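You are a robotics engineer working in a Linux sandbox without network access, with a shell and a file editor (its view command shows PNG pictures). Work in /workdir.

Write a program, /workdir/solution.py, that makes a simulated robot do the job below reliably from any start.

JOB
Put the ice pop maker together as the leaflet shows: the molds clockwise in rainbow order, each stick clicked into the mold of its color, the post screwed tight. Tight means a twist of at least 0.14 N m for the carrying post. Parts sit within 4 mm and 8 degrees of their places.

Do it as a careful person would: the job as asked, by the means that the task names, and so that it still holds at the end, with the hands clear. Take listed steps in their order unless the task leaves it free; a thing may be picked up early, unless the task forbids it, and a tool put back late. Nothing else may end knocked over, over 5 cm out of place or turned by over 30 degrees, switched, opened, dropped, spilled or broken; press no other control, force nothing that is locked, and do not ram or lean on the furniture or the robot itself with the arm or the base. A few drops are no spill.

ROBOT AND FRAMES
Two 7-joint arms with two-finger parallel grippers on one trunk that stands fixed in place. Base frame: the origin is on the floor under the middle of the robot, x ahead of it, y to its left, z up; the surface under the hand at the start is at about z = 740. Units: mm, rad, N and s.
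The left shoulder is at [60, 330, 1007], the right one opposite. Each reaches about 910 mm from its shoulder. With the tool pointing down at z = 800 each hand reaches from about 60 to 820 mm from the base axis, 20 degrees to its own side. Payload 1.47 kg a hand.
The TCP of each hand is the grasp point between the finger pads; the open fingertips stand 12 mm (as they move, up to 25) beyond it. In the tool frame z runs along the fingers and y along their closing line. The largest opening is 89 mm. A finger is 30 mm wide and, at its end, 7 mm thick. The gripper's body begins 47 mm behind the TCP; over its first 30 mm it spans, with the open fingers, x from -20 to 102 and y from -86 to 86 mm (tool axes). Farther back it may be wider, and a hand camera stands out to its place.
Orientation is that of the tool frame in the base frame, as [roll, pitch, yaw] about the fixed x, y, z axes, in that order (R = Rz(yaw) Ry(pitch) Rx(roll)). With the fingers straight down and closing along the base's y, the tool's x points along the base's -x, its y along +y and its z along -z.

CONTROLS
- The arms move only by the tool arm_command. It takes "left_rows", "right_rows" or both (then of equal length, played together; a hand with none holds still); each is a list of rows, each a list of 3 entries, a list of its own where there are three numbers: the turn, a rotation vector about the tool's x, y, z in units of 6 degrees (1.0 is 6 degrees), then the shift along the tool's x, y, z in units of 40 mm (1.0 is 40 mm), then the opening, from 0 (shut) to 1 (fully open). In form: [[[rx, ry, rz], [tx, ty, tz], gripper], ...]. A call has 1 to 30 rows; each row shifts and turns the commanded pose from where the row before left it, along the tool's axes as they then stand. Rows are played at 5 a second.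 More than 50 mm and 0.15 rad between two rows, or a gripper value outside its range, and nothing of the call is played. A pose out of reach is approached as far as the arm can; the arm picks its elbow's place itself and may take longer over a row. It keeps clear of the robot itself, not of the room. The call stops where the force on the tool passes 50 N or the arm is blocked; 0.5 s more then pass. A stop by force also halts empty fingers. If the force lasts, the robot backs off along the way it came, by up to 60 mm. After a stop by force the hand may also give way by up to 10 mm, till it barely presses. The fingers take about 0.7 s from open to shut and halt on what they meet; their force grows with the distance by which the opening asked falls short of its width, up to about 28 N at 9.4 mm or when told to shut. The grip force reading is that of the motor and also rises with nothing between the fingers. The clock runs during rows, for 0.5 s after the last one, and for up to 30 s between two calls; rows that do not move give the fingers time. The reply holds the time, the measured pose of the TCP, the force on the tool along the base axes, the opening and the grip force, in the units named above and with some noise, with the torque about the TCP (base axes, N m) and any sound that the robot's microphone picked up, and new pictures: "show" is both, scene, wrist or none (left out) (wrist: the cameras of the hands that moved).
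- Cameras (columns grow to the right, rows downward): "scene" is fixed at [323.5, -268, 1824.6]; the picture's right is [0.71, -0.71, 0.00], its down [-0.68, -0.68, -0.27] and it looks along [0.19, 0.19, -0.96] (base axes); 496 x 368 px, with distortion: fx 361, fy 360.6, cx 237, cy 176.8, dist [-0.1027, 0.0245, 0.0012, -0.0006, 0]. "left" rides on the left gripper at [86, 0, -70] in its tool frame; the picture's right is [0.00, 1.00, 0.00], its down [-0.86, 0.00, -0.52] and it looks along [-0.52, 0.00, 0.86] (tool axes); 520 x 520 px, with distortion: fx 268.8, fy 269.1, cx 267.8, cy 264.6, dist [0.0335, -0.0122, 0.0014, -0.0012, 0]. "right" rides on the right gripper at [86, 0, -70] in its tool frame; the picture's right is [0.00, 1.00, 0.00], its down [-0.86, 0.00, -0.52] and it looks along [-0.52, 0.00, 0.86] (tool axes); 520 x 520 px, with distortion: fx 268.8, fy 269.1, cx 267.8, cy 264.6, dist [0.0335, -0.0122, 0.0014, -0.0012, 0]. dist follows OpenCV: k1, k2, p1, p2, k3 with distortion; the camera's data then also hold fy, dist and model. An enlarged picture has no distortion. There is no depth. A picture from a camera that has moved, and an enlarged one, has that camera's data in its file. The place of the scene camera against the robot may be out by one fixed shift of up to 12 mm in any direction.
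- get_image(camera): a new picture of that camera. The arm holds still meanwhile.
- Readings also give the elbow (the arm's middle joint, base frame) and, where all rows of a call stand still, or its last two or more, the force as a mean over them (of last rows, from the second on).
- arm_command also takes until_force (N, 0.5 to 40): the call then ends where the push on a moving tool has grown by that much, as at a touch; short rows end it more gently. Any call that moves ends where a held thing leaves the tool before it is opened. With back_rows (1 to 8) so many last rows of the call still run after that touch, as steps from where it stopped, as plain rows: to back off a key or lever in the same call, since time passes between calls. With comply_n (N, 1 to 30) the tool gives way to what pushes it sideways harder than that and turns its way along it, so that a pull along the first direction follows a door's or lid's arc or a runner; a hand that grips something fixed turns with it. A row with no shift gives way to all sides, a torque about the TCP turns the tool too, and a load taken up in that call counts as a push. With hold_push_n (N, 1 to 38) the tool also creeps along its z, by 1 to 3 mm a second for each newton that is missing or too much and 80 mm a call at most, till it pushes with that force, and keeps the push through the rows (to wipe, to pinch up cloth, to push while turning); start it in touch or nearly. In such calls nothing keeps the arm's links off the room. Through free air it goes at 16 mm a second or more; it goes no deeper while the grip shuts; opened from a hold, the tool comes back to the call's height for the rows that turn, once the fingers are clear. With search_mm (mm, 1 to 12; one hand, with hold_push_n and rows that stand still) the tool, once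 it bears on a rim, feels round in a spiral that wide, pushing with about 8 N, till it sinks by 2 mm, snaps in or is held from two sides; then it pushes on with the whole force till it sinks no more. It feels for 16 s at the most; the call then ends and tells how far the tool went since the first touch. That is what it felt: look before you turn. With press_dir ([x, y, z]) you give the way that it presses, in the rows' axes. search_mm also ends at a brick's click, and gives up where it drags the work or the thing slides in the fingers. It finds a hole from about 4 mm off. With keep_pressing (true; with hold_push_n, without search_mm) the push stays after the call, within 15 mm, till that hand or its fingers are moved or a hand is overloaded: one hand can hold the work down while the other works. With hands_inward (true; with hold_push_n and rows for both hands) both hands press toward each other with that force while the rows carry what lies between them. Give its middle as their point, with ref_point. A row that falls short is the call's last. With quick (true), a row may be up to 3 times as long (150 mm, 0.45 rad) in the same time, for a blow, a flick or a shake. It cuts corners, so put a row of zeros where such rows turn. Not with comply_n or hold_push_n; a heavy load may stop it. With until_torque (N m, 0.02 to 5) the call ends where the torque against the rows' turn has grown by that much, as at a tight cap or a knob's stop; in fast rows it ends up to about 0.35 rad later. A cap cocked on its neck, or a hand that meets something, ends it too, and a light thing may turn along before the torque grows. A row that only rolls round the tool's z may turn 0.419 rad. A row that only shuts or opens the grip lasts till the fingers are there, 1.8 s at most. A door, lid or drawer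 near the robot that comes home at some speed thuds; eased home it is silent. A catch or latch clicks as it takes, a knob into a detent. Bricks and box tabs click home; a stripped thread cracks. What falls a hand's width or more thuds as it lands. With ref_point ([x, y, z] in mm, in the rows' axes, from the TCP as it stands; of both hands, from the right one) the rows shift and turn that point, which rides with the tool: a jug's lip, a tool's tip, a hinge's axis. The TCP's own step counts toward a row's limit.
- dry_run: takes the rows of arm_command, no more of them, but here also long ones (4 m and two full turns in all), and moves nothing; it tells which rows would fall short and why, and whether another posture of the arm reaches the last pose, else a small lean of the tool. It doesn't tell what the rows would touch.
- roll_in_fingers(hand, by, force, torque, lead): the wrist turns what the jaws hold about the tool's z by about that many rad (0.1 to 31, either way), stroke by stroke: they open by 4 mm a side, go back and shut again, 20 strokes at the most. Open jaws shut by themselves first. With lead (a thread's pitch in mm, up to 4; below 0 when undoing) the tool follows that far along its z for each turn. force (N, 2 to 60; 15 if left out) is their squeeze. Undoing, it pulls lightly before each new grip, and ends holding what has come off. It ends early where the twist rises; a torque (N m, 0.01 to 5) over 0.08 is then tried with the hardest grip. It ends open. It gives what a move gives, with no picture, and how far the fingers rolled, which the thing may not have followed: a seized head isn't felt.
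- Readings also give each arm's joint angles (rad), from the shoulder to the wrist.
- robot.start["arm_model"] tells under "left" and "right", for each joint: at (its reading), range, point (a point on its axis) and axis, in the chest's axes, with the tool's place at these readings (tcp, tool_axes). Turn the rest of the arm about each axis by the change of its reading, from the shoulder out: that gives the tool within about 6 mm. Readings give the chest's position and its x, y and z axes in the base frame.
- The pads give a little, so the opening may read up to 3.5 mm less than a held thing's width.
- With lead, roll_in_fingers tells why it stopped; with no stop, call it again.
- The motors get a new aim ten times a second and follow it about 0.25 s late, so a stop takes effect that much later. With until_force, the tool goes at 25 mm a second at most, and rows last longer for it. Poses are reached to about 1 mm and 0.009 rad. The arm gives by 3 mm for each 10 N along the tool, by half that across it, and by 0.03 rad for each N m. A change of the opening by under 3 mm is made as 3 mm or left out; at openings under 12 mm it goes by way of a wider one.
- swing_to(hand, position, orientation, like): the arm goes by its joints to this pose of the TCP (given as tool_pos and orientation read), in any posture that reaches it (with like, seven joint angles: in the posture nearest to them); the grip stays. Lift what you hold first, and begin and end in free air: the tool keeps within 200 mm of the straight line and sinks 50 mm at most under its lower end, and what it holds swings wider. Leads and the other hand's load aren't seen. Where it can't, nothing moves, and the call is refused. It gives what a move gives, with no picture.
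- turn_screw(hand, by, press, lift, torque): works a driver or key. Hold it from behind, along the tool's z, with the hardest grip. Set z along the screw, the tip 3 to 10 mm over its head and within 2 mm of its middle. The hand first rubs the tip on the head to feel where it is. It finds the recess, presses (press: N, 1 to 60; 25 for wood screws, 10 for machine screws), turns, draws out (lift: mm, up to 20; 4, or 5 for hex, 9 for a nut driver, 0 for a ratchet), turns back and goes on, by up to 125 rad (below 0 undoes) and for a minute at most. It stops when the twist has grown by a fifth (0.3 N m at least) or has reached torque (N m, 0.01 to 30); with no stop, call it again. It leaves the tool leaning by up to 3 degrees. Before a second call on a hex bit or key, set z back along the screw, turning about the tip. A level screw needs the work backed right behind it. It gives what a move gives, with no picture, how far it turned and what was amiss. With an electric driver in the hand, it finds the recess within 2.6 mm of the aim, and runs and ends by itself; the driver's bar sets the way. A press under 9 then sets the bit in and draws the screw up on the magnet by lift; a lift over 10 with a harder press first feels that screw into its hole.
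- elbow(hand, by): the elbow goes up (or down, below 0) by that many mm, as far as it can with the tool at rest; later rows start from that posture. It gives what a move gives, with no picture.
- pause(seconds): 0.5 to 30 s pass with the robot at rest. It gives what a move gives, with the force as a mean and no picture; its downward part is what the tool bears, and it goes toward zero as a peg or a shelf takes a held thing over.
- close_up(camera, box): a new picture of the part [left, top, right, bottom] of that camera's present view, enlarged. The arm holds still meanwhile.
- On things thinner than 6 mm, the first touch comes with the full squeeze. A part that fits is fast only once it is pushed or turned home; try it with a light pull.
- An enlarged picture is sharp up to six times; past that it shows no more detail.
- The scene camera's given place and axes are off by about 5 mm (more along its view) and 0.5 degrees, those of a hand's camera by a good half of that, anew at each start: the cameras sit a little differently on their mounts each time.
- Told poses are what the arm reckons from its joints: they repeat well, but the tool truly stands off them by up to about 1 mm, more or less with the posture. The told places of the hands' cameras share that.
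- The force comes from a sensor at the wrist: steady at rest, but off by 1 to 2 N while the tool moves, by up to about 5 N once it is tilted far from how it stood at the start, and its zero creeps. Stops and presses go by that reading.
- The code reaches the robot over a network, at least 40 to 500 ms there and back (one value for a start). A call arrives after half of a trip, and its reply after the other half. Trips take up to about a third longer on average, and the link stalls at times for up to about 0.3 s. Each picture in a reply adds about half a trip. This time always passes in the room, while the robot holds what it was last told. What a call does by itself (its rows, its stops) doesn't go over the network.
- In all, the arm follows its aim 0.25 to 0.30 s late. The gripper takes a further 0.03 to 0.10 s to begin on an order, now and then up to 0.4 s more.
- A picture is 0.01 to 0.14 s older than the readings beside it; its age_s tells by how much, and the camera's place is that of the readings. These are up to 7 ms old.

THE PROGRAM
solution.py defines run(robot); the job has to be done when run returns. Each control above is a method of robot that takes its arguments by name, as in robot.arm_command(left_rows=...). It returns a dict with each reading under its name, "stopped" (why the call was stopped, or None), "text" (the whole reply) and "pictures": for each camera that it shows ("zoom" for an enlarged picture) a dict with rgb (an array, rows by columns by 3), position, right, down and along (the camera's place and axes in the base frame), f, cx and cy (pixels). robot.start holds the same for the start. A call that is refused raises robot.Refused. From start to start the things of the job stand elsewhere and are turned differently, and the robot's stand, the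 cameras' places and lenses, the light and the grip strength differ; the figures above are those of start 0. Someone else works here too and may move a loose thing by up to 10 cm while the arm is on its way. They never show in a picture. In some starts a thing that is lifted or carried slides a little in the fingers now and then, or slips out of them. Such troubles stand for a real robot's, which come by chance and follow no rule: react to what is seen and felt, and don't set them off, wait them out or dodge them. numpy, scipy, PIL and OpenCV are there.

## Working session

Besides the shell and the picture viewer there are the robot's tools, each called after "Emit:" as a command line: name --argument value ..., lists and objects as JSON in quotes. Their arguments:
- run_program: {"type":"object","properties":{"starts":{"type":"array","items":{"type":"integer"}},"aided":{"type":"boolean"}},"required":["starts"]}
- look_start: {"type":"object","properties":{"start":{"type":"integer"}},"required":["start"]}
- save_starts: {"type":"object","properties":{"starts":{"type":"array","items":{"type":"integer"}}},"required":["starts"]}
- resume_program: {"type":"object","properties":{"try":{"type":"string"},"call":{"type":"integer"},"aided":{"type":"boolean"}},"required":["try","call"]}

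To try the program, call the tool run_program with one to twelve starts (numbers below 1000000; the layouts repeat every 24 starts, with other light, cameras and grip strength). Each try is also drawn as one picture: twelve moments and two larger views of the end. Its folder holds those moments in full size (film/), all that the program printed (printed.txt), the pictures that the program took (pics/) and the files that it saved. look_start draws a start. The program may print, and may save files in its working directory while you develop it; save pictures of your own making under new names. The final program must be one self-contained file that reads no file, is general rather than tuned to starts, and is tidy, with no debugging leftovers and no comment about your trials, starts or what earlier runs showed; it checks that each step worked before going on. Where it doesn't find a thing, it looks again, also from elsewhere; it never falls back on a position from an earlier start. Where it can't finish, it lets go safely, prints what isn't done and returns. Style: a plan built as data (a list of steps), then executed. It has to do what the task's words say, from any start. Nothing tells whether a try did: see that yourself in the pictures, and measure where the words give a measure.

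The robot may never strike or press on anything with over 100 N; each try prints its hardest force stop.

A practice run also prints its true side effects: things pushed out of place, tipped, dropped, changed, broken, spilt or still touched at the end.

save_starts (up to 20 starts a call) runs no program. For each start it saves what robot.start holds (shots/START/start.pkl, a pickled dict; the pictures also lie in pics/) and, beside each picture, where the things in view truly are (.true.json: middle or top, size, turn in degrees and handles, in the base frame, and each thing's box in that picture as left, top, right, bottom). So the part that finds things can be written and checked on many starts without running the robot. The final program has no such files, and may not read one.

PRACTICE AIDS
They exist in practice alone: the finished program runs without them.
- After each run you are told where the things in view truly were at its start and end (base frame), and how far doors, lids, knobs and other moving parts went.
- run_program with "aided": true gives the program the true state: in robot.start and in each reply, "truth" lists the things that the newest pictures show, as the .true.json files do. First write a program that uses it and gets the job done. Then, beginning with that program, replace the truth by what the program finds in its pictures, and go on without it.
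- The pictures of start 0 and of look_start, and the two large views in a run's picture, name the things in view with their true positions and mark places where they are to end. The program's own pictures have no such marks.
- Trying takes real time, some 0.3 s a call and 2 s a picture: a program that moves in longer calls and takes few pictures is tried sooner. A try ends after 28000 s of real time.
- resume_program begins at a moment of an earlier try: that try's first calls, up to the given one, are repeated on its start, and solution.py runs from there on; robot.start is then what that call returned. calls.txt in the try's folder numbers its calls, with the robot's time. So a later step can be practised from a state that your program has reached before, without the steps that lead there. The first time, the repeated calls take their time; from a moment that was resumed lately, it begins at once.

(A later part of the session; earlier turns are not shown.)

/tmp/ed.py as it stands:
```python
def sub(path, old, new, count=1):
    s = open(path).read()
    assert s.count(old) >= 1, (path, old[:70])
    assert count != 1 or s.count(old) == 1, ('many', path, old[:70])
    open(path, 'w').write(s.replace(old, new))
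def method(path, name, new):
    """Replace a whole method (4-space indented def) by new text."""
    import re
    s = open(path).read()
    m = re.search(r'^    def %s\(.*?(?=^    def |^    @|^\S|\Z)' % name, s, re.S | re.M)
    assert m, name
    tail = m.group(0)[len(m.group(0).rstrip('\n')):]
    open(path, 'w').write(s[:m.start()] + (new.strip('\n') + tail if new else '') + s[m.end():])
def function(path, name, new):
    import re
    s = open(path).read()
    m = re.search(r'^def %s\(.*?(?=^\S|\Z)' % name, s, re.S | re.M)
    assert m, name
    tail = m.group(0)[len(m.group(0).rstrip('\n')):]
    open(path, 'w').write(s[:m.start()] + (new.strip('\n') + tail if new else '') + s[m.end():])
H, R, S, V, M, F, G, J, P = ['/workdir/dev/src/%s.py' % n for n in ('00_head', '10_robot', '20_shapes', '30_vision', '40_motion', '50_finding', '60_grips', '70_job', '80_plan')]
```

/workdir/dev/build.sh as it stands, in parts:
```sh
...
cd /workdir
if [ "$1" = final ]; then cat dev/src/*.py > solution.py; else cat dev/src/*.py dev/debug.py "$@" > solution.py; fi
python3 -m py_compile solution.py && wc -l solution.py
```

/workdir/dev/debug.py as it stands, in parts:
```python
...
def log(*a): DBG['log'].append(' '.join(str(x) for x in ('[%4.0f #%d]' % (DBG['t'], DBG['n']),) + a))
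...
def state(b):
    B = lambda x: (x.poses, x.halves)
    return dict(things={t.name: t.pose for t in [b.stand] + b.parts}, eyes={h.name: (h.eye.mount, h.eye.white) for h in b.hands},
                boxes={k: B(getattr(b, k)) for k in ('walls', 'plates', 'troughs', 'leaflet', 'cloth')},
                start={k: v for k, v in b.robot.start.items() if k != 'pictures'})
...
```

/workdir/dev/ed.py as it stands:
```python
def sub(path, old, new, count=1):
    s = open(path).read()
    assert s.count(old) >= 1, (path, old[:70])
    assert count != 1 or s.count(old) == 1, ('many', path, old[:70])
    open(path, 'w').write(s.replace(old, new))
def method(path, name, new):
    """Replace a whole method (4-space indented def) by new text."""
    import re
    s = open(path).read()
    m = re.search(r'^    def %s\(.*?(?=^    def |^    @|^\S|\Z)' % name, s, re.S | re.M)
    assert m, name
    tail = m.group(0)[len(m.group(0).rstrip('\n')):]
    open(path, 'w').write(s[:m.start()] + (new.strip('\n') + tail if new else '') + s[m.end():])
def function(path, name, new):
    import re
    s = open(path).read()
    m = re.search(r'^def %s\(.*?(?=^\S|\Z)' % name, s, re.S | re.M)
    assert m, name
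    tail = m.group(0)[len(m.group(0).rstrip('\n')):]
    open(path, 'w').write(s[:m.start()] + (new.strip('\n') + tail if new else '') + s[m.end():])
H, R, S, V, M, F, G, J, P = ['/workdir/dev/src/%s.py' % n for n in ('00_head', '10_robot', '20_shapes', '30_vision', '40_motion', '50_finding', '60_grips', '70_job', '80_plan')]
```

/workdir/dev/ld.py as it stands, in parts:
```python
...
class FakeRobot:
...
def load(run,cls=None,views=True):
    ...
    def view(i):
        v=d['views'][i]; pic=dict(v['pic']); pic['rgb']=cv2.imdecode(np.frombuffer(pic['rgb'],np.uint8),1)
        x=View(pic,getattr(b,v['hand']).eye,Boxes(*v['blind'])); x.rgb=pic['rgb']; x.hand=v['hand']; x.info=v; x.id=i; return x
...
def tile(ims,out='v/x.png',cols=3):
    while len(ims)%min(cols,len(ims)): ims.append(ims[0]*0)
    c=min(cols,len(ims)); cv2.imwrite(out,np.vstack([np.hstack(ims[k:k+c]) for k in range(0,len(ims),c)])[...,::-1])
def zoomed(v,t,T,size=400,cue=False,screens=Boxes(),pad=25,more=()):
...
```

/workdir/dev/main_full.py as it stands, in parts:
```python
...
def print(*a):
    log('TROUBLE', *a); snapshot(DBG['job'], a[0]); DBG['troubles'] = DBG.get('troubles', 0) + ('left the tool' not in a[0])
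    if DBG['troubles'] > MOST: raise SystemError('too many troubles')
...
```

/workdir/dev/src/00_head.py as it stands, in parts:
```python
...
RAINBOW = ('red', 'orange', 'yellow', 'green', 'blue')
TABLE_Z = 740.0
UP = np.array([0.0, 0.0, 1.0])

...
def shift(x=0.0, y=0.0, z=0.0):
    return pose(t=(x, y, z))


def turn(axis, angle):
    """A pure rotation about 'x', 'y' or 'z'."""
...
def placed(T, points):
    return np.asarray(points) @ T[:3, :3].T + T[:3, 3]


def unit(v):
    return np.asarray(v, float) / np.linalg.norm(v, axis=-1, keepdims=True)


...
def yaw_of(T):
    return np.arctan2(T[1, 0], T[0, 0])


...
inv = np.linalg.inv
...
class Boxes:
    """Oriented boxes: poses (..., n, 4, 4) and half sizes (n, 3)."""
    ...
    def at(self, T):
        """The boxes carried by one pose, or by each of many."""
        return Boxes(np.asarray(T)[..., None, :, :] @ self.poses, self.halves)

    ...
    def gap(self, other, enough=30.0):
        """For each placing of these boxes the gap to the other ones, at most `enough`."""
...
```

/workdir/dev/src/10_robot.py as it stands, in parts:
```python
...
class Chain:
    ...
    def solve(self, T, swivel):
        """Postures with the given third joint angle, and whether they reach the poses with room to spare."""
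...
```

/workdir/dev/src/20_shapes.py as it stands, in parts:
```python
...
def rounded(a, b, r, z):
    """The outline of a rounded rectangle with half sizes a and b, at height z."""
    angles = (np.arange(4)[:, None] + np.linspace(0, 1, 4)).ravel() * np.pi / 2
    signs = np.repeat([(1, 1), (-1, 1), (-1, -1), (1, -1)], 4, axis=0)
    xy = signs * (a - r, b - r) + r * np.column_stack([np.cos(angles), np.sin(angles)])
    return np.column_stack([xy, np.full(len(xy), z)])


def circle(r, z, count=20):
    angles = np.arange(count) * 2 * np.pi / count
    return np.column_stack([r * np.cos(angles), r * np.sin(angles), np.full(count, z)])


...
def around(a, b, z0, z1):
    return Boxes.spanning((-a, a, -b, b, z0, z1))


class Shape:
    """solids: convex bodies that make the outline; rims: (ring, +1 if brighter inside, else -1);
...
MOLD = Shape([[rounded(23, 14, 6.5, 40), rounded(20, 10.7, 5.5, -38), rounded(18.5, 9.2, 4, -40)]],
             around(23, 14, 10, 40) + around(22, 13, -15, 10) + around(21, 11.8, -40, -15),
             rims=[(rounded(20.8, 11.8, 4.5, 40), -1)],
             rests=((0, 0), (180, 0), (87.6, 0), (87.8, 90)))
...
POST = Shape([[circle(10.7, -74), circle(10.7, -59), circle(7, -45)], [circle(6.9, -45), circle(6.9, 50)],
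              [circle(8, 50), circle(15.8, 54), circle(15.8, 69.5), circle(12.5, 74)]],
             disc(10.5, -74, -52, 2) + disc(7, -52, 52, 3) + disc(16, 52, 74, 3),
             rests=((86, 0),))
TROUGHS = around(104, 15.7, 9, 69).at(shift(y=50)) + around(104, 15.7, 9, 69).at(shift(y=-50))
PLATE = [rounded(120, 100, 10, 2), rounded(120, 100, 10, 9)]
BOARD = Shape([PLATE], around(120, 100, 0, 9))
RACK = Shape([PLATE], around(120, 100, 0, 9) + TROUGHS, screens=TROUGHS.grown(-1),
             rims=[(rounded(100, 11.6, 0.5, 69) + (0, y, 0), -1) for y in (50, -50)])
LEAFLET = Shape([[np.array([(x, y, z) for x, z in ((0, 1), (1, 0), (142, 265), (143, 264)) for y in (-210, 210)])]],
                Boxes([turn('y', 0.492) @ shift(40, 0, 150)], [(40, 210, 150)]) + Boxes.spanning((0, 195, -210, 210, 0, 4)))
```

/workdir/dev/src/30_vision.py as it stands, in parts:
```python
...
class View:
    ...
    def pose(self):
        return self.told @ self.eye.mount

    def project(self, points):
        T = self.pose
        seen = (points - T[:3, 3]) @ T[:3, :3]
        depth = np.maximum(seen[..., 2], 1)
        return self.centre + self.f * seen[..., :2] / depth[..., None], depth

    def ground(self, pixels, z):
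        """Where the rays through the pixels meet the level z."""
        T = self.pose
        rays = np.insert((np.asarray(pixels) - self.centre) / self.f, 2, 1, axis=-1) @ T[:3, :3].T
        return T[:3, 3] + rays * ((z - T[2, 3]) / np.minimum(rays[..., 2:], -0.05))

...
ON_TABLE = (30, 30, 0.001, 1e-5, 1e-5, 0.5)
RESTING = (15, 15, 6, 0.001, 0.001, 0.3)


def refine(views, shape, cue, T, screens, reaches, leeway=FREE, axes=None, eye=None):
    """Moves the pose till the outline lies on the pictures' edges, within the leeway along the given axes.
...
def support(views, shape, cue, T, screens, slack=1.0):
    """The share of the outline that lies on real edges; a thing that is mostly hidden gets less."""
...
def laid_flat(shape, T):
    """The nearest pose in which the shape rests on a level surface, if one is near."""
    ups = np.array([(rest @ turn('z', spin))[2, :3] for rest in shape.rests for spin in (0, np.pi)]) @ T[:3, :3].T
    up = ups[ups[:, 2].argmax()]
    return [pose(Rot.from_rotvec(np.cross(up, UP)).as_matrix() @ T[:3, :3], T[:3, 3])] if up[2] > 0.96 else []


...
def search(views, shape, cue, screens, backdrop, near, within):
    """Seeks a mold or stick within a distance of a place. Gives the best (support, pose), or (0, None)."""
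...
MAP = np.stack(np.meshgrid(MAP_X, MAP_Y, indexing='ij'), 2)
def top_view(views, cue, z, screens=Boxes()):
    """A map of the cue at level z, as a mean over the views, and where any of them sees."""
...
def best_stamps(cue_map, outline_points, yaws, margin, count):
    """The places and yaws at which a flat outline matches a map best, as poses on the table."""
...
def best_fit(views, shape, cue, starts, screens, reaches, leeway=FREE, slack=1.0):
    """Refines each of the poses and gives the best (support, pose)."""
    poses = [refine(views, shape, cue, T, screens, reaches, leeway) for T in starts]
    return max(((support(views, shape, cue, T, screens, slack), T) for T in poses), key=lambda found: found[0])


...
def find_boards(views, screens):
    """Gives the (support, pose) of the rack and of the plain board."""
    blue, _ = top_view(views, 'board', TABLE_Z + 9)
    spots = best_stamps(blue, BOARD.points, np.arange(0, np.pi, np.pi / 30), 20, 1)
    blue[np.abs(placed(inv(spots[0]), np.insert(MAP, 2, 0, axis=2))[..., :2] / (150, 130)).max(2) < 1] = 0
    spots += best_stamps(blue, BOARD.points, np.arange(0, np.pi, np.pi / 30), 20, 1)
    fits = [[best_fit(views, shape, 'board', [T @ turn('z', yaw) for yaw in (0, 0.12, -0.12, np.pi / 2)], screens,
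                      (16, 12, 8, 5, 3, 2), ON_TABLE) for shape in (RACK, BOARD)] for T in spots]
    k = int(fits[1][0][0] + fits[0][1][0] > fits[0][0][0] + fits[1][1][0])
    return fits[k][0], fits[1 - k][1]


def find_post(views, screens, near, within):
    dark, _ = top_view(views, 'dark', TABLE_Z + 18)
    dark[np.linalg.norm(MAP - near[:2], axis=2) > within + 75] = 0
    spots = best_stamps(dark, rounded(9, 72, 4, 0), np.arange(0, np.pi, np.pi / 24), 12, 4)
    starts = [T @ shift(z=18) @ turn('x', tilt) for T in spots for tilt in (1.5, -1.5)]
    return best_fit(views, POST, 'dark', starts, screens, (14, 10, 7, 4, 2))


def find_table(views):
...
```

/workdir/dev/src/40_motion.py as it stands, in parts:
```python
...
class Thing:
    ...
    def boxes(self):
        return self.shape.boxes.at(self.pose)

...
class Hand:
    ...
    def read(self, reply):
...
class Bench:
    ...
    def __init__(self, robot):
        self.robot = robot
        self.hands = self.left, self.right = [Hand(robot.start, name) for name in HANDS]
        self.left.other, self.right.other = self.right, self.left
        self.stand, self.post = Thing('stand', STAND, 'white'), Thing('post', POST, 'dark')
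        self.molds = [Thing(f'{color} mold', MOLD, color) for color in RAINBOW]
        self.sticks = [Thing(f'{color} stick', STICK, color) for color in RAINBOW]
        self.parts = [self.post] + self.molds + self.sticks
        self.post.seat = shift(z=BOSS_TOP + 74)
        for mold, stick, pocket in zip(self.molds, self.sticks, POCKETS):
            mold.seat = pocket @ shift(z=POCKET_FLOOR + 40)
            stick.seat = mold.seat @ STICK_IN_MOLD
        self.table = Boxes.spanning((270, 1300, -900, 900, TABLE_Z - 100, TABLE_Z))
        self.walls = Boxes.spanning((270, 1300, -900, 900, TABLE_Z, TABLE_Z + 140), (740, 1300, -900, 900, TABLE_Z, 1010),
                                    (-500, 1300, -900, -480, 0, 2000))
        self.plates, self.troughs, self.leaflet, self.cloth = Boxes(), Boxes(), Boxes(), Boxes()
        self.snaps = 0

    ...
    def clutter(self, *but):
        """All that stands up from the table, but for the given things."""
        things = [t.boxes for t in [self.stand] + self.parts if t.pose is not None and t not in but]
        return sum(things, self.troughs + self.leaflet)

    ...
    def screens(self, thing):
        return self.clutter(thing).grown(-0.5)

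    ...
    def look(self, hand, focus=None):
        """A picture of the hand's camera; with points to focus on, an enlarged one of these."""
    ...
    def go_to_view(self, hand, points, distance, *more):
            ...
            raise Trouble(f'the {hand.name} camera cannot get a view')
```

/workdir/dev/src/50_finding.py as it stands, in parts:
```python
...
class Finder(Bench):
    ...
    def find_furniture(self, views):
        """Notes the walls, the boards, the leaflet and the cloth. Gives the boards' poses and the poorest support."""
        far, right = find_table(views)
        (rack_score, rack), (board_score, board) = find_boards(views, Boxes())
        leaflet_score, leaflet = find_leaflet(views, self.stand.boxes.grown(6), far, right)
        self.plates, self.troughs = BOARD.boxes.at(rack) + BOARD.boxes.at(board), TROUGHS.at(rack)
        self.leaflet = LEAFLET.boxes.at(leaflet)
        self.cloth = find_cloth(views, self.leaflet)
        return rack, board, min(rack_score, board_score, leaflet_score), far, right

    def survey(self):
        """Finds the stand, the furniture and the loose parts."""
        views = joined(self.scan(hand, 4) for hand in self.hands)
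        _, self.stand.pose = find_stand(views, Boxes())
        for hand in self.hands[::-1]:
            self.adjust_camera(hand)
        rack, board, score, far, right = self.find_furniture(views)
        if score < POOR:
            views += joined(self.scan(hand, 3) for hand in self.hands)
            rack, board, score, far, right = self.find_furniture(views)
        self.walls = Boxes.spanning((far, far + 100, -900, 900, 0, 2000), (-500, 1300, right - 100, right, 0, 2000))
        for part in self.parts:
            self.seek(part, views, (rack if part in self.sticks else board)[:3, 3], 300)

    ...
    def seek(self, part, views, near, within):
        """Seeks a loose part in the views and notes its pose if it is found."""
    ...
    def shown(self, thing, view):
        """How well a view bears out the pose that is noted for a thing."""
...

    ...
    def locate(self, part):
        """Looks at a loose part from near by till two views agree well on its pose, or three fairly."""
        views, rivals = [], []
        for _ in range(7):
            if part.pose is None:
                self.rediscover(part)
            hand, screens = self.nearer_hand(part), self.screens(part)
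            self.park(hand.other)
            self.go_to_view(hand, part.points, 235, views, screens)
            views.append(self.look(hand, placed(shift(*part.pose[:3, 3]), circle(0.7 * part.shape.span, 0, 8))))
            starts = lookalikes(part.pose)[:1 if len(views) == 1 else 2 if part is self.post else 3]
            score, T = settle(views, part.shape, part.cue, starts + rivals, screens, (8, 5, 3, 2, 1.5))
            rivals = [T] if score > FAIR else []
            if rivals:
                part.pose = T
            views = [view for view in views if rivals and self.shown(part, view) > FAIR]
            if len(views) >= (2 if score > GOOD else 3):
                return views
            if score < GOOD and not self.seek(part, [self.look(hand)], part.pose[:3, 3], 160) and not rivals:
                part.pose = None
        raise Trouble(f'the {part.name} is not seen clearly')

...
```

View /workdir/v/x.png

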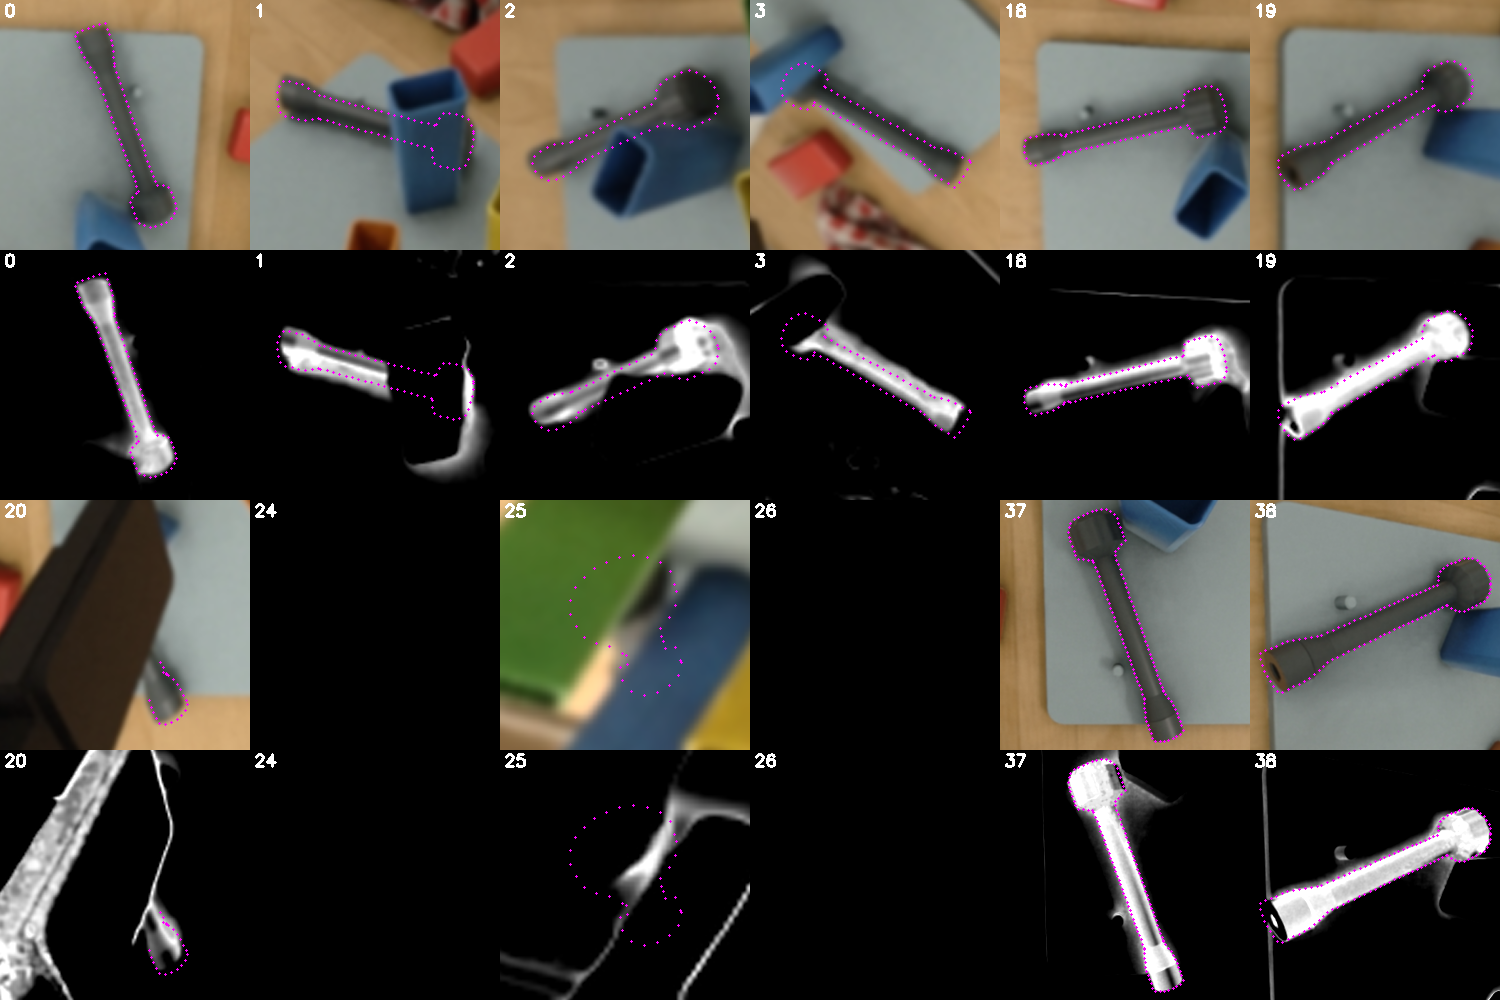

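```bash
cd /workdir && cat > dev/t6.py <<'E'
exec(open('dev/ld.py').read())
import re,os
ims=[]
for run in ['016_start%d'%i for i in (5,6,7,8,9,10,11,12)]+['015_start1','015_start4']:
    b=load(run); p=b.post
    l=[l for l in open(f'runs/{run}/log.txt') if 'located post' in l][0]
    i=int(re.findall(r"'(\d+):",l)[-1]); v=b.view(i); T=b.d['views'][i+1]['things']['post']
    board=b.plates.poses[1]; print(run,(inv(board)@T)[:3,3],(inv(board)@T)[:3,2])
    ims.append(zoomed(v,p,T,330,pad=10))
b=load('016_start7'); p=b.post
for i in (25,26):
    v=b.view(i); ims.append(zoomed(v,p,v.info['things']['post'],330,pad=10))
tile(ims,cols=4)
E
python3 dev/t6.py
```

```text
016_start5 [  92.  -146.3   11.6] [-1.  -0.1  0.1]
016_start6 [  91.3 -103.6   12.5] [ 0.9 -0.5 -0. ]
016_start7 [104.2 -38.9  15.1] [-0.6  0.8  0.1]
016_start8 [  5.9 -85.9  14.2] [-0.5  0.8  0.1]
016_start9 [-111.1  -88.4   14.2] [0.9 0.4 0.1]
016_start10 [-26.3  59.1  14. ] [ 0.2  1.  -0. ]
016_start11 [ 21.6 102.5  14.1] [ 0.8 -0.6  0.1]
016_start12 [ 52.3 -40.2  18.2] [-0.9 -0.3  0.1]
015_start1 [ 133.  -120.3   10.3] [-0.7 -0.7  0.1]
015_start4 [ 69.3 -82.1  14.9] [-0.6  0.8  0.1]
```

View /workdir/v/x.png

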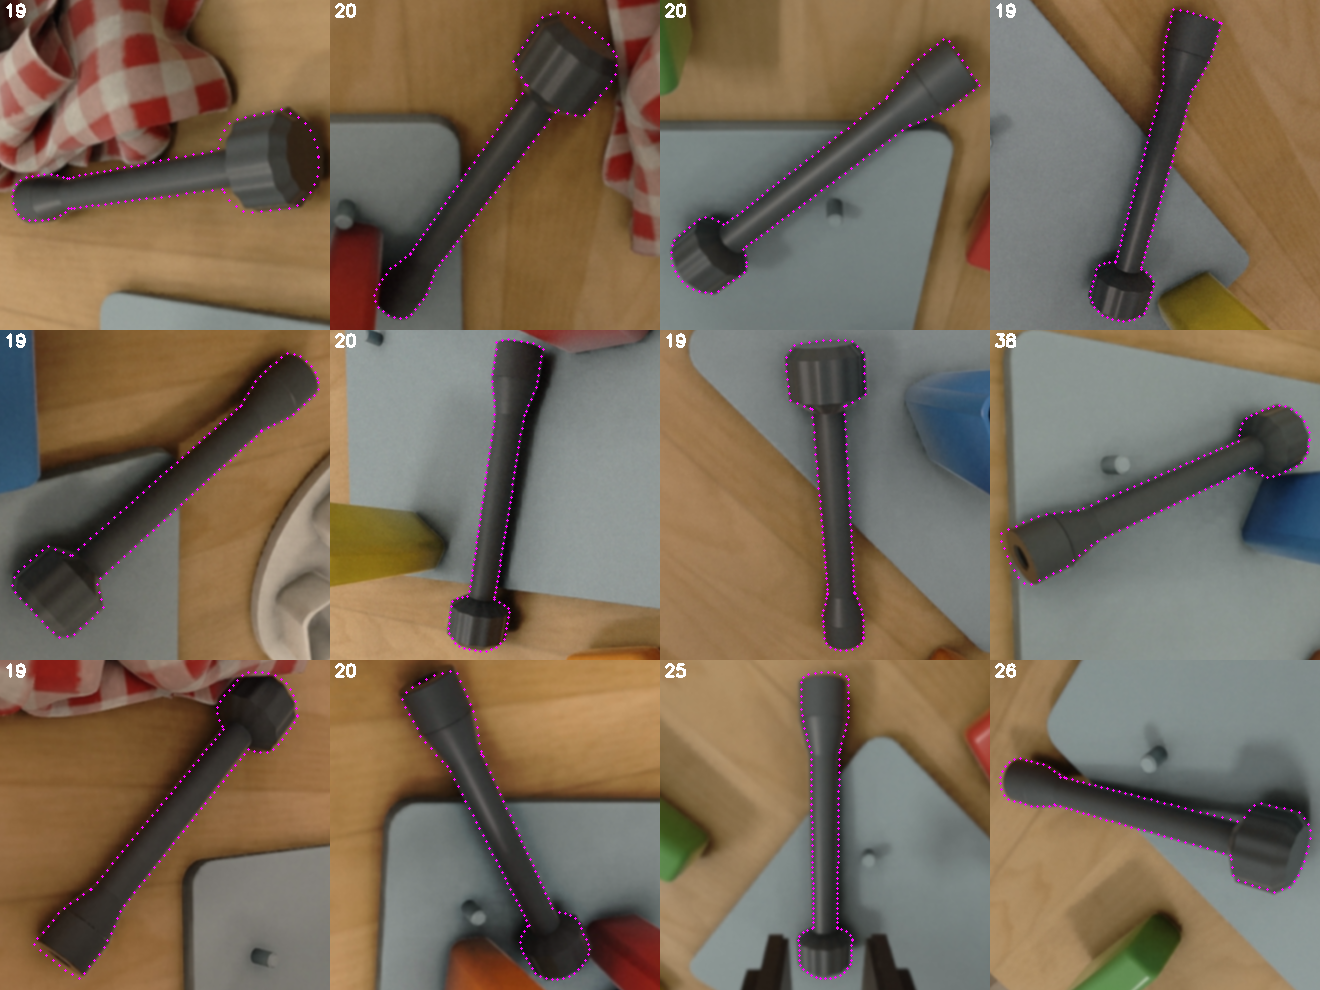

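```bash
cd /workdir && cat > dev/t6.py <<'E'
exec(open('dev/ld.py').read())
import re,os
def back(v,T,uv,size=330,pad=10):
    px=v.project(placed(T,POST.points))[0]; c=(px.min(0)+px.max(0))/2; s=size/(np.ptp(px,axis=0).max()+2*pad)
    return (np.array(uv)-size/2)/s+c
def tri(rays):
    A=sum(np.eye(3)-np.outer(d,d) for o,d in rays); return np.linalg.solve(A,sum((np.eye(3)-np.outer(d,d))@o for o,d in rays))
b=load('016_start7'); board=b.plates.poses[1]@shift(z=-4.5)
rays=[]
for i,j,uv in((20,21,(835-660,206)),(25,25,(868-660,859-660)),(26,26,(1149-990,764-660))):
    v=b.view(i); T=b.d['views'][j]['things']['post']; px=back(v,T,uv); o=v.pose[:3,3]; rays.append((o,unit(v.ground(px,740)-o)))
P=tri(rays); print(placed(inv(board),P)); z=P[2]
for run,i,uv in(('016_start12',38,(1122-990,464-330)),('015_start1',19,(258,957-660)),('015_start4',20,(478-330,917-660)),('016_start6',20,(344-330,219)),('016_start10',20,(373-330,339-330))):
    b=load(run); board=b.plates.poses[1]@shift(z=-4.5); v=b.view(i); T=b.d['views'][i+1]['things']['post']
    print(run,placed(inv(board),v.ground(back(v,T,uv),z)))
E
python3 dev/t6.py
```

```text
[ 83.1 -49.   16. ]
016_start12 [ 74.8 -49.3  16. ]
015_start1 [ 84.4 -50.7  16. ]
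015_start4 [ 77.8 -48.3  16. ]
016_start6 [ 77.2 -48.7  16. ]
016_start10 [ 75.6 -46.5  16. ]
```

```bash
cd /workdir && cat >> dev/t6.py <<'E'
rays=[]
for run,i,j,uv in(('016_start7',20,21,(835-660,206)),('016_start7',25,25,(868-660,859-660)),('016_start7',26,26,(1149-990,764-660)),('016_start12',38,39,(1122-990,464-330)),('015_start1',19,20,(258,957-660)),('015_start4',20,21,(478-330,917-660)),('016_start6',20,21,(344-330,219)),('016_start10',20,21,(373-330,339-330))):
    b=load(run); board=b.plates.poses[1]@shift(z=-4.5); v=b.view(i); T=b.d['views'][j]['things']['post']
    o=placed(inv(board),v.pose[:3,3]); g=placed(inv(board),v.ground(back(v,T,uv),740)); rays.append((o,unit(g-o))); print(run,np.degrees(yaw_of(board)),b.truth['mold board'].get('yaw'),b.truth['mold board'])
P=tri(rays); print(P,[round(np.linalg.norm(np.cross(P-o,d)),1) for o,d in rays])
E
python3 dev/t6.py | tail -9 | cut -c1-250
```

```text
016_start7 89.9048672682363 -90.0 {'name': 'mold board', 'centre': [588.0, 257.0, 751.0], 'size': [240.0, 200.0, 21.0], 'yaw': -90.0, 'tilt': 0, 'foot_top_z': [740.0, 761.0]}
016_start7 89.9048672682363 -90.0 {'name': 'mold board', 'centre': [588.0, 257.0, 751.0], 'size': [240.0, 200.0, 21.0], 'yaw': -90.0, 'tilt': 0, 'foot_top_z': [740.0, 761.0]}
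016_start7 89.9048672682363 -90.0 {'name': 'mold board', 'centre': [588.0, 257.0, 751.0], 'size': [240.0, 200.0, 21.0], 'yaw': -90.0, 'tilt': 0, 'foot_top_z': [740.0, 761.0]}
016_start12 90.19104462147405 -90.0 {'name': 'mold board', 'centre': [638.0, 307.0, 750.0], 'size': [240.0, 200.0, 21.0], 'yaw': -90.0, 'tilt': 0, 'foot_top_z': [740.0, 761.0]}
015_start1 91.33193465084179 -88.0 {'name': 'mold board', 'centre': [631.0, 201.0, 750.0], 'size': [240.0, 200.0, 21.0], 'yaw': -88.0, 'tilt': 0, 'foot_top_z': [740.0, 761.0]}
015_start4 78.83154219155485 -101.0 {'name': 'mold board', 'centre': [611.0, 150.0, 750.0], 'size': [240.0, 200.0, 21.0], 'yaw': -101.0, 'tilt': 0, 'foot_top_z': [740.0, 761.0]}
016_start6 89.8990998622911 -90.0 {'name': 'mold board', 'centre': [588.0, 207.0, 750.0], 'size': [240.0, 200.0, 21.0], 'yaw': -90.0, 'tilt': 0, 'foot_top_z': [740.0, 761.0]}
016_start10 89.31789364236128 -91.0 {'name': 'mold board', 'centre': [639.0, 266.0, 750.0], 'size': [240.0, 200.0, 21.0], 'yaw': -91.0, 'tilt': 0, 'foot_top_z': [740.0, 761.0]}
[ 80.  -48.9  15.8] [np.float64(3.9), np.float64(1.4), np.float64(3.4), np.float64(4.4), np.float64(2.9), np.float64(2.0), np.float64(2.3), np.float64(2.6)]
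```

```bash
cd /workdir && cat > dev/t6.py <<'E'
exec(open('dev/ld.py').read())
b=load('016_start5'); p=b.by['blue mold']
ids=[i for i,v in enumerate(b.d['views']) if 252<v['call']<311]
for n,U in b.d['views'][111]['things'].items(): b.by[n].pose=U
T=p.pose; print(T[:3,3])
for i in ids:
    v=b.view(i); print(i,v.info['call'],v.hand,'%.2f'%b.shown(p,v),v.info['things'][p.name] is not None and (v.info['things'][p.name]-T)[:3,3].round().tolist(),end='; ')
ims=[]
for i in [78,80,82,84,96,99,105,108]:
    v=b.view(i); ims.append(np.vstack([zoomed(v,p,T,330,pad=22),zoomed(v,p,T,330,cue=True,pad=22)]))
tile(ims,cols=4)
E
python3 dev/t6.py
```

```text
[818.2 152.1 753.5]
78 256 left 0.70 [-1.0, -0.0, -1.0]; 79 257 left 0.75 [-1.0, -0.0, -1.0]; 80 259 left 0.68 [-0.0, -3.0, -6.0]; 81 260 left 0.75 [-0.0, -3.0, -6.0]; 82 262 left 0.70 [-0.0, -3.0, -6.0]; 83 263 left 0.75 [-0.0, -3.0, -6.0]; 84 265 left 0.69 [-0.0, -3.0, -5.0]; 85 266 left 0.75 [-0.0, -3.0, -5.0]; 86 268 left 0.70 [-0.0, -3.0, -6.0]; 87 269 left 0.75 [-0.0, -3.0, -6.0]; 88 271 left 0.70 [-0.0, -3.0, -6.0]; 89 272 left 0.75 [-0.0, -3.0, -6.0]; 90 274 left 0.69 [-0.0, -3.0, -6.0]; 91 275 left 0.75 [-0.0, -3.0, -6.0]; 92 278 left 0.60 [-0.0, -3.0, -6.0]; 93 279 left 0.67 [-0.0, -3.0, -6.0]; 94 281 left 0.63 [-3.0, -0.0, 8.0]; 95 282 left 0.70 [-3.0, -0.0, 8.0]; 96 284 left 0.63 [-16.0, -2.0, 36.0]; 97 286 left 0.64 [-16.0, -2.0, 38.0]; 98 287 left 0.60 [-17.0, -2.0, 39.0]; 99 289 left 0.63 [-0.0, 6.0, 15.0]; 100 290 left 0.61 [3.0, -1.0, 8.0]; 101 293 left 0.61 [1.0, 6.0, 13.0]; 102 296 left 0.00 [2.0, 1.0, 4.0]; 103 299 left 0.66 [2.0, 1.0, 4.0]; 104 300 left 0.70 [2.0, 1.0, 4.0]; 105 302 left 0.62 [-16.0, -3.0, 37.0]; 106 304 left 0.64 [-16.0, -2.0, 38.0]; 107 305 left 0.61 [-17.0, -2.0, 39.0]; 108 307 left 0.63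 [0.0, 6.0, 14.0]; 109 308 left 0.62 [3.0, -0.0, 8.0]; 110 310 left 0.64 [3.0, -0.0, 8.0]; 
```

View /workdir/v/x.png

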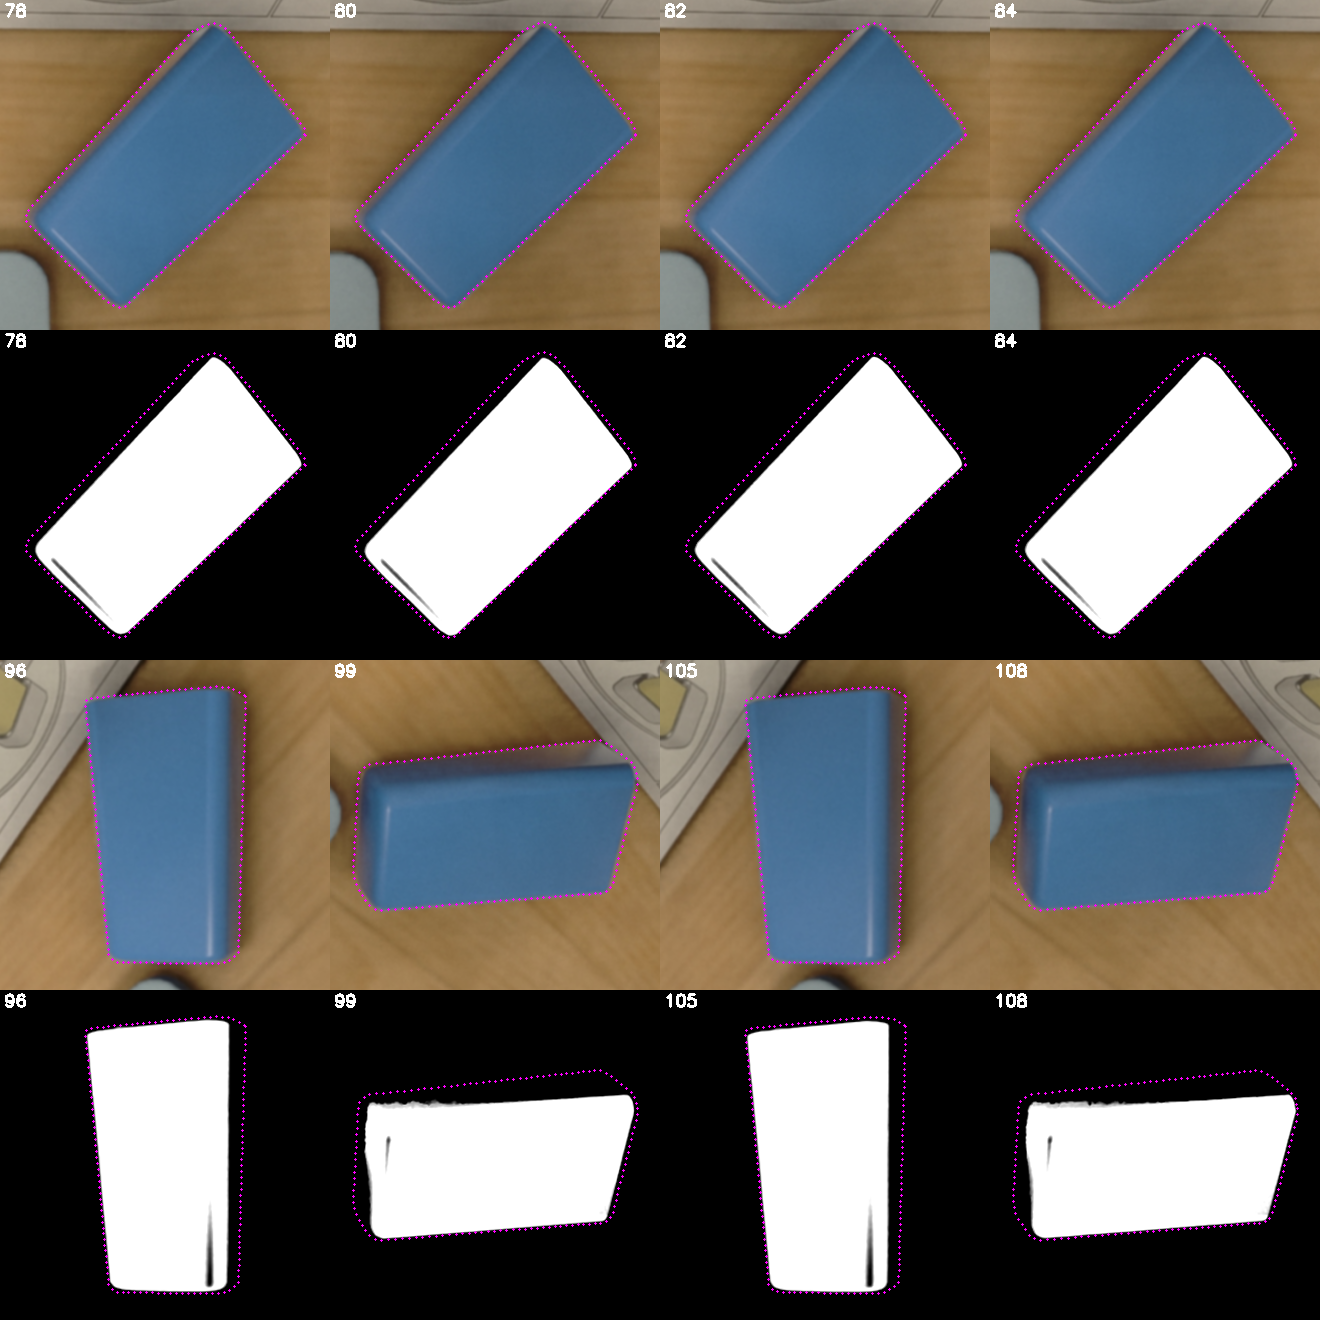

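```bash
cd /workdir && timeout 500 python3 dev/ev2.py '016' l "[(0.45,0.06)]"; cat > dev/e1.py <<'E'
exec(open('dev/ed.py').read())
function(V,'settle','''
def height_of(shape, T):
    """How far the shape's lowest point is over the table."""
    return placed(T, shape.points)[:, 2].min() - TABLE_Z


def settle(views, shape, cue, starts, screens, reaches):
    """Fits a loose part, and gives the best (support, pose).

    A pose that rests flat counts a little more, and more again if it is right on the table or on a board."""
    found = []

    def fit(start, bonus, *how):
        T = refine(views, shape, cue, start, screens, *how)
        if -4 < height_of(shape, T) < 95:
            found.append((support(views, shape, cue, T, screens) + bonus, T))
        return T
    for start in starts:
        for flat in laid_flat(shape, fit(start, 0, reaches)):
            flat = fit(flat, 0.03, (4, 3, 2, 2), RESTING, pose(t=flat[:3, 3]))
            for floor in (0, BOARD_TOP):
                drop = height_of(shape, flat) - floor
                if abs(drop) < 16:
                    lowered = pose(flat[:3, :3], views[-1].ground(views[-1].project(flat[:3, 3])[0], flat[2, 3] - drop))
                    fit(lowered, 0.08, (4, 3, 2, 2), ON_FLOOR, pose(t=lowered[:3, 3]))
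    return max(found + [(0.0, None)], key=lambda fit: fit[0])
''')
sub(V,"RESTING = (15, 15, 6, 0.001, 0.001, 0.3)\n","RESTING = (15, 15, 6, 0.001, 0.001, 0.3)\nON_FLOOR = (15, 15, 0.15, 0.001, 0.001, 0.3)\n")
sub(S,"TROUGHS = around(104, 15.7, 9, 69).at(shift(y=50)) + around(104, 15.7, 9, 69).at(shift(y=-50))\nPLATE = [rounded(120, 100, 10, 2), rounded(120, 100, 10, 9)]\nBOARD = Shape([PLATE], around(120, 100, 0, 9))\nRACK = Shape([PLATE], around(120, 100, 0, 9) + TROUGHS,",
"""BOARD_TOP = 9.0
TROUGHS = sum((around(104, 15.7, BOARD_TOP, 69).at(shift(y=y)) for y in (50, -50)), Boxes())
PEGS = sum((around(6, 6, BOARD_TOP, 21).at(shift(80 * end, -50 * end)) for end in (1, -1)), Boxes())  # one or the other
PLATE = [rounded(120, 100, 10, 2), rounded(120, 100, 10, BOARD_TOP)]
BOARD = Shape([PLATE], around(120, 100, 0, BOARD_TOP))
RACK = Shape([PLATE], BOARD.boxes + TROUGHS,""")
sub(V,"top_view(views, 'board', TABLE_Z + 9)","top_view(views, 'board', TABLE_Z + BOARD_TOP)")
sub(M,"self.plates, self.troughs, self.leaflet, self.cloth = Boxes(), Boxes(), Boxes(), Boxes()","self.plates = self.troughs = self.pegs = self.leaflet = self.cloth = Boxes()")
sub(M,"return sum(things, self.troughs + self.leaflet)","return sum(things, self.troughs + self.pegs + self.leaflet)")
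sub(F,"self.plates, self.troughs = BOARD.boxes.at(rack) + BOARD.boxes.at(board), TROUGHS.at(rack)\n        self.leaflet = LEAFLET.boxes.at(leaflet)",
"self.plates = BOARD.boxes.at(rack) + BOARD.boxes.at(board)\n        self.troughs, self.pegs, self.leaflet = TROUGHS.at(rack), PEGS.at(board), LEAFLET.boxes.at(leaflet)")
sub('dev/debug.py',"('walls', 'plates', 'troughs', 'leaflet', 'cloth')","('walls', 'plates', 'troughs', 'pegs', 'leaflet', 'cloth')")
E
python3 dev/e1.py; timeout 500 python3 dev/ev2.py '016' l "[(0.45,0.06)]"
```

```text
GLOSS 0.45 SHARP 0.06
  locate 91 median 1.17 score pct [0.62, 0.67, 0.78, 0.81]
     016_start10 18 post [ 1.3 -0.3 -4.1] 0.54 [0.66, 0.55]
     016_start5 96 blue mold [-2.9  1.8 18.2] 0.43 [0.49, 0.31, 0.43]
     016_start5 105 blue mold [-18.5  -3.1  45.6] 0.26 [0.63, 0.05, 0.04]
     016_start6 18 post [ 7.2 -1.9 16.6] 0.35 [0.61, 0.27]
     016_start6 38 post [ 4.7  7.8 38.8] 0.25 [0.54, 0.14]
     016_start8 121 blue mold [-1.9  1.4  5.1] 0.64 [0.76, 0.55]
GLOSS 0.45 SHARP 0.06
  locate 91 median 1.09 score pct [0.62, 0.67, 0.79, 0.83]
     016_start10 18 post [ 1.3 -0.3 -4.1] 0.54 [0.66, 0.55]
     016_start5 96 blue mold [1.9 2.  9.3] 0.44 [0.5, 0.44, 0.43]
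     016_start5 105 blue mold [-18.5  -3.1  45.6] 0.25 [0.63, 0.05, 0.04]
     016_start6 18 post [ 7.2 -1.9 16.6] 0.35 [0.61, 0.27]
     016_start6 38 post [ 4.7  7.8 38.8] 0.25 [0.54, 0.14]
     016_start8 121 blue mold [-0.9 -0.1  5.1] 0.62 [0.71, 0.55]
```

```bash
cd /workdir && cat > dev/e1.py <<'E'
exec(open('dev/ed.py').read())
function(V,'settle','''
def settle(views, shape, cue, starts, screens, reaches):
    """Fits a loose part, and gives the best (support, pose).

    A pose counts more if it rests flat, more again right on the table or a board, and less if nothing bears it."""
    found = []

    def fit(start, bonus, *how):
        T = refine(views, shape, cue, start, screens, *how)
        afloat = min(height_of(shape, T) - BOARD_TOP, shape.boxes.at(T).gap(screens)[0])
        if -4 < height_of(shape, T) < 95:
            found.append((support(views, shape, cue, T, screens) + bonus - 0.006 * max(afloat - 3, 0), T))
        return T
    for start in starts:
        for flat in laid_flat(shape, fit(start, 0, reaches)):
            flat = fit(flat, 0.03, (4, 3, 2, 2), RESTING, pose(t=flat[:3, 3]))
            for floor in (0, BOARD_TOP):
                level = flat[2, 3] - height_of(shape, flat) + floor
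                lowered = pose(flat[:3, :3], views[-1].ground(views[-1].project(flat[:3, 3])[0], level))
                fit(lowered, 0.08, (4, 3, 2, 2), ON_FLOOR, pose(t=lowered[:3, 3]))
    return max(found + [(0.0, None)], key=lambda fit: fit[0])
''')
# locate: views that were dropped still count as taken
sub(F,"views, rivals = [], []\n        for _ in range(7):","taken, views, rivals = [], [], []\n        for _ in range(7):")
sub(F,"""            self.go_to_view(hand, part.points, 235, views, screens)
            views.append(self.look(hand, placed(shift(*part.pose[:3, 3]), circle(0.7 * part.shape.span, 0, 8))))
""","""            self.go_to_view(hand, part.points, 235, taken, screens)
            taken.append(self.look(hand, placed(shift(*part.pose[:3, 3]), circle(0.7 * part.shape.span, 0, 8))))
            views.append(taken[-1])
""")
# survey: post last
sub(F,"        for part in self.parts:\n            self.seek(part, views,","        for part in self.molds + self.sticks + [self.post]:\n            self.seek(part, views,")
function(V,'find_post','''
def find_post(views, screens, near, within):
    dark, _ = top_view(views, 'dark', TABLE_Z + 18, screens)
    dark[(np.linalg.norm(MAP - near[:2], axis=2) > within + 75) | (MAP[..., 0] < TABLE_EDGE + 20)] = 0
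    spots = best_stamps(dark, rounded(9, 72, 4, 0), np.arange(0, np.pi, np.pi / 24), 12, 5)
    starts = [T @ shift(z=18) @ turn('x', tilt) for T in spots for tilt in (1.5, -1.5)]
    return best_fit(views, POST, 'dark', starts, screens, (14, 10, 7, 4, 2))
''')
sub(H,"TABLE_Z = 740.0\n","TABLE_Z, TABLE_EDGE = 740.0, 290.0\n")
E
python3 dev/e1.py; timeout 550 python3 dev/ev2.py '016' l "[(0.45,0.06)]"; cat > dev/t6.py <<'E'
exec(open('dev/ld.py').read())
b=load('016_start12'); p=b.post
for n,U in b.d['views'][39]['things'].items(): b.by[n].pose=U
T=p.pose
for ids in([0,1,2,3,4,5,6,7],[18,19,20],[21,22,23],[28,29,30],[31,32,33]):
    sc,U=find_post([b.view(i) for i in ids],b.screens(p),T[:3,3],1000); print(sc,U[:3,3])
b=load('016_start5'); p=b.by['blue mold']
for n,U in b.d['views'][111]['things'].items(): b.by[n].pose=U
T=p.pose
for i in (79,81,93,95,97,100,104,106):
    t=time.time(); sc,U=search([b.view(i)],MOLD,'blue',b.screens(p),b.leaflet,T[:3,3],160); print(i,'%.2f'%sc,(U-T)[:3,3],U[2,:3],'%.1fs'%(time.time()-t))
E
python3 dev/t6.py
```

```text
GLOSS 0.45 SHARP 0.06
  locate 91 median 1.09 score pct [0.62, 0.67, 0.79, 0.83]
     016_start10 18 post [ 1.3 -0.3 -4.1] 0.54 [0.66, 0.55]
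     016_start5 96 blue mold [-1.  -1.8  6.3] 0.55 [0.57, 0.63, 0.52]
     016_start5 105 blue mold [-13.3  -5.1  33.8] 0.14 [0.46, 0.07, 0.11]
     016_start6 18 post [ 7.2 -1.9 16.6] 0.35 [0.61, 0.27]
     016_start6 38 post [ 4.7  7.8 38.8] 0.25 [0.54, 0.14]
     016_start8 121 blue mold [-0.9 -0.1  5.1] 0.62 [0.71, 0.55]
0.4705273684940397 [679.5 360.1 761. ]
0.5923388715860117 [679.1 362.4 762.2]
0.34497079726408264 [ 651.1 -315.   746.8]
0.4635845756035978 [675.9 359.2 766. ]
0.3339520502975036 [ 592.  -316.9  745.6]
79 0.75 [-0.8 -1.  -1.1] [-0.  1.  0.] 0.4s
81 0.76 [-0.4 -0.6 -1.1] [-0.  1.  0.] 0.4s
93 0.64 [ 2.5  2.7 -1.1] [0. 1. 0.] 0.4s
95 0.54 [-16.1  -2.4  36.6] [ 1. -0.  0.] 0.4s
97 0.68 [-0.1 -1.  -1.2] [0. 1. 0.] 0.7s
100 0.62 [2.4 0.6 8.1] [1. 0. 0.] 0.5s
104 0.54 [-15.7  -2.6  37.2] [ 1. -0.  0.] 0.4s
106 0.67 [-0.4 -0.3 -1.2] [0. 1. 0.] 0.6s
```

```bash
cd /workdir && cat > dev/e1.py <<'E'
exec(open('dev/ed.py').read())
sub(V,"""        for flat in laid_flat(shape, fit(start, 0, reaches)):
            flat = fit(flat, 0.03, (4, 3, 2, 2), RESTING, pose(t=flat[:3, 3]))
            for floor""","""        for flat in laid_flat(shape, fit(start, 0, reaches)) or laid_flat(shape, start):
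            fit(flat, 0.03, (4, 3, 2, 2), RESTING, pose(t=flat[:3, 3]))
            for floor""")
sub(V,"fit(lowered, 0.08, (4, 3, 2, 2), ON_FLOOR,","fit(lowered, 0.08, (6, 4, 3, 2, 2), ON_FLOOR,")
E
python3 dev/e1.py; python3 dev/t6.py | tail -8;  timeout 550 python3 dev/ev2.py '016' l "[(0.45,0.06)]"
```

```text
79 0.76 [-0.7 -0.9 -1.1] [-0.  1.  0.] 0.5s
81 0.77 [-0.5 -0.7 -1.1] [-0.  1.  0.] 0.5s
93 0.67 [ 3.3  2.  -1.2] [0. 1. 0.] 0.5s
95 0.66 [ 3.1  2.1 -1.2] [0. 1. 0.] 0.5s
97 0.68 [-0.1 -1.  -1.2] [0. 1. 0.] 0.7s
100 0.70 [ 0.  -3.9 -4.5] [ 0. -1.  0.] 0.5s
104 0.67 [ 3.   1.9 -1.2] [0. 1. 0.] 0.5s
106 0.67 [-0.4 -0.3 -1.2] [0. 1. 0.] 0.7s
GLOSS 0.45 SHARP 0.06
  locate 91 median 1.09 score pct [0.62, 0.67, 0.79, 0.83]
     016_start10 18 post [ 1.3 -0.3 -4.1] 0.54 [0.66, 0.55]
     016_start5 96 blue mold [-1.  -1.8  6.3] 0.55 [0.57, 0.63, 0.52]
     016_start5 105 blue mold [-39.7 -18.6   9.5] 0.18 [0.14, 0.05, 0.13]
     016_start6 18 post [ 7.2 -1.9 16.6] 0.35 [0.61, 0.27]
     016_start6 38 post [ 4.7  7.8 38.8] 0.25 [0.54, 0.14]
     016_start8 121 blue mold [-0.9 -0.1  5.1] 0.62 [0.71, 0.55]
```

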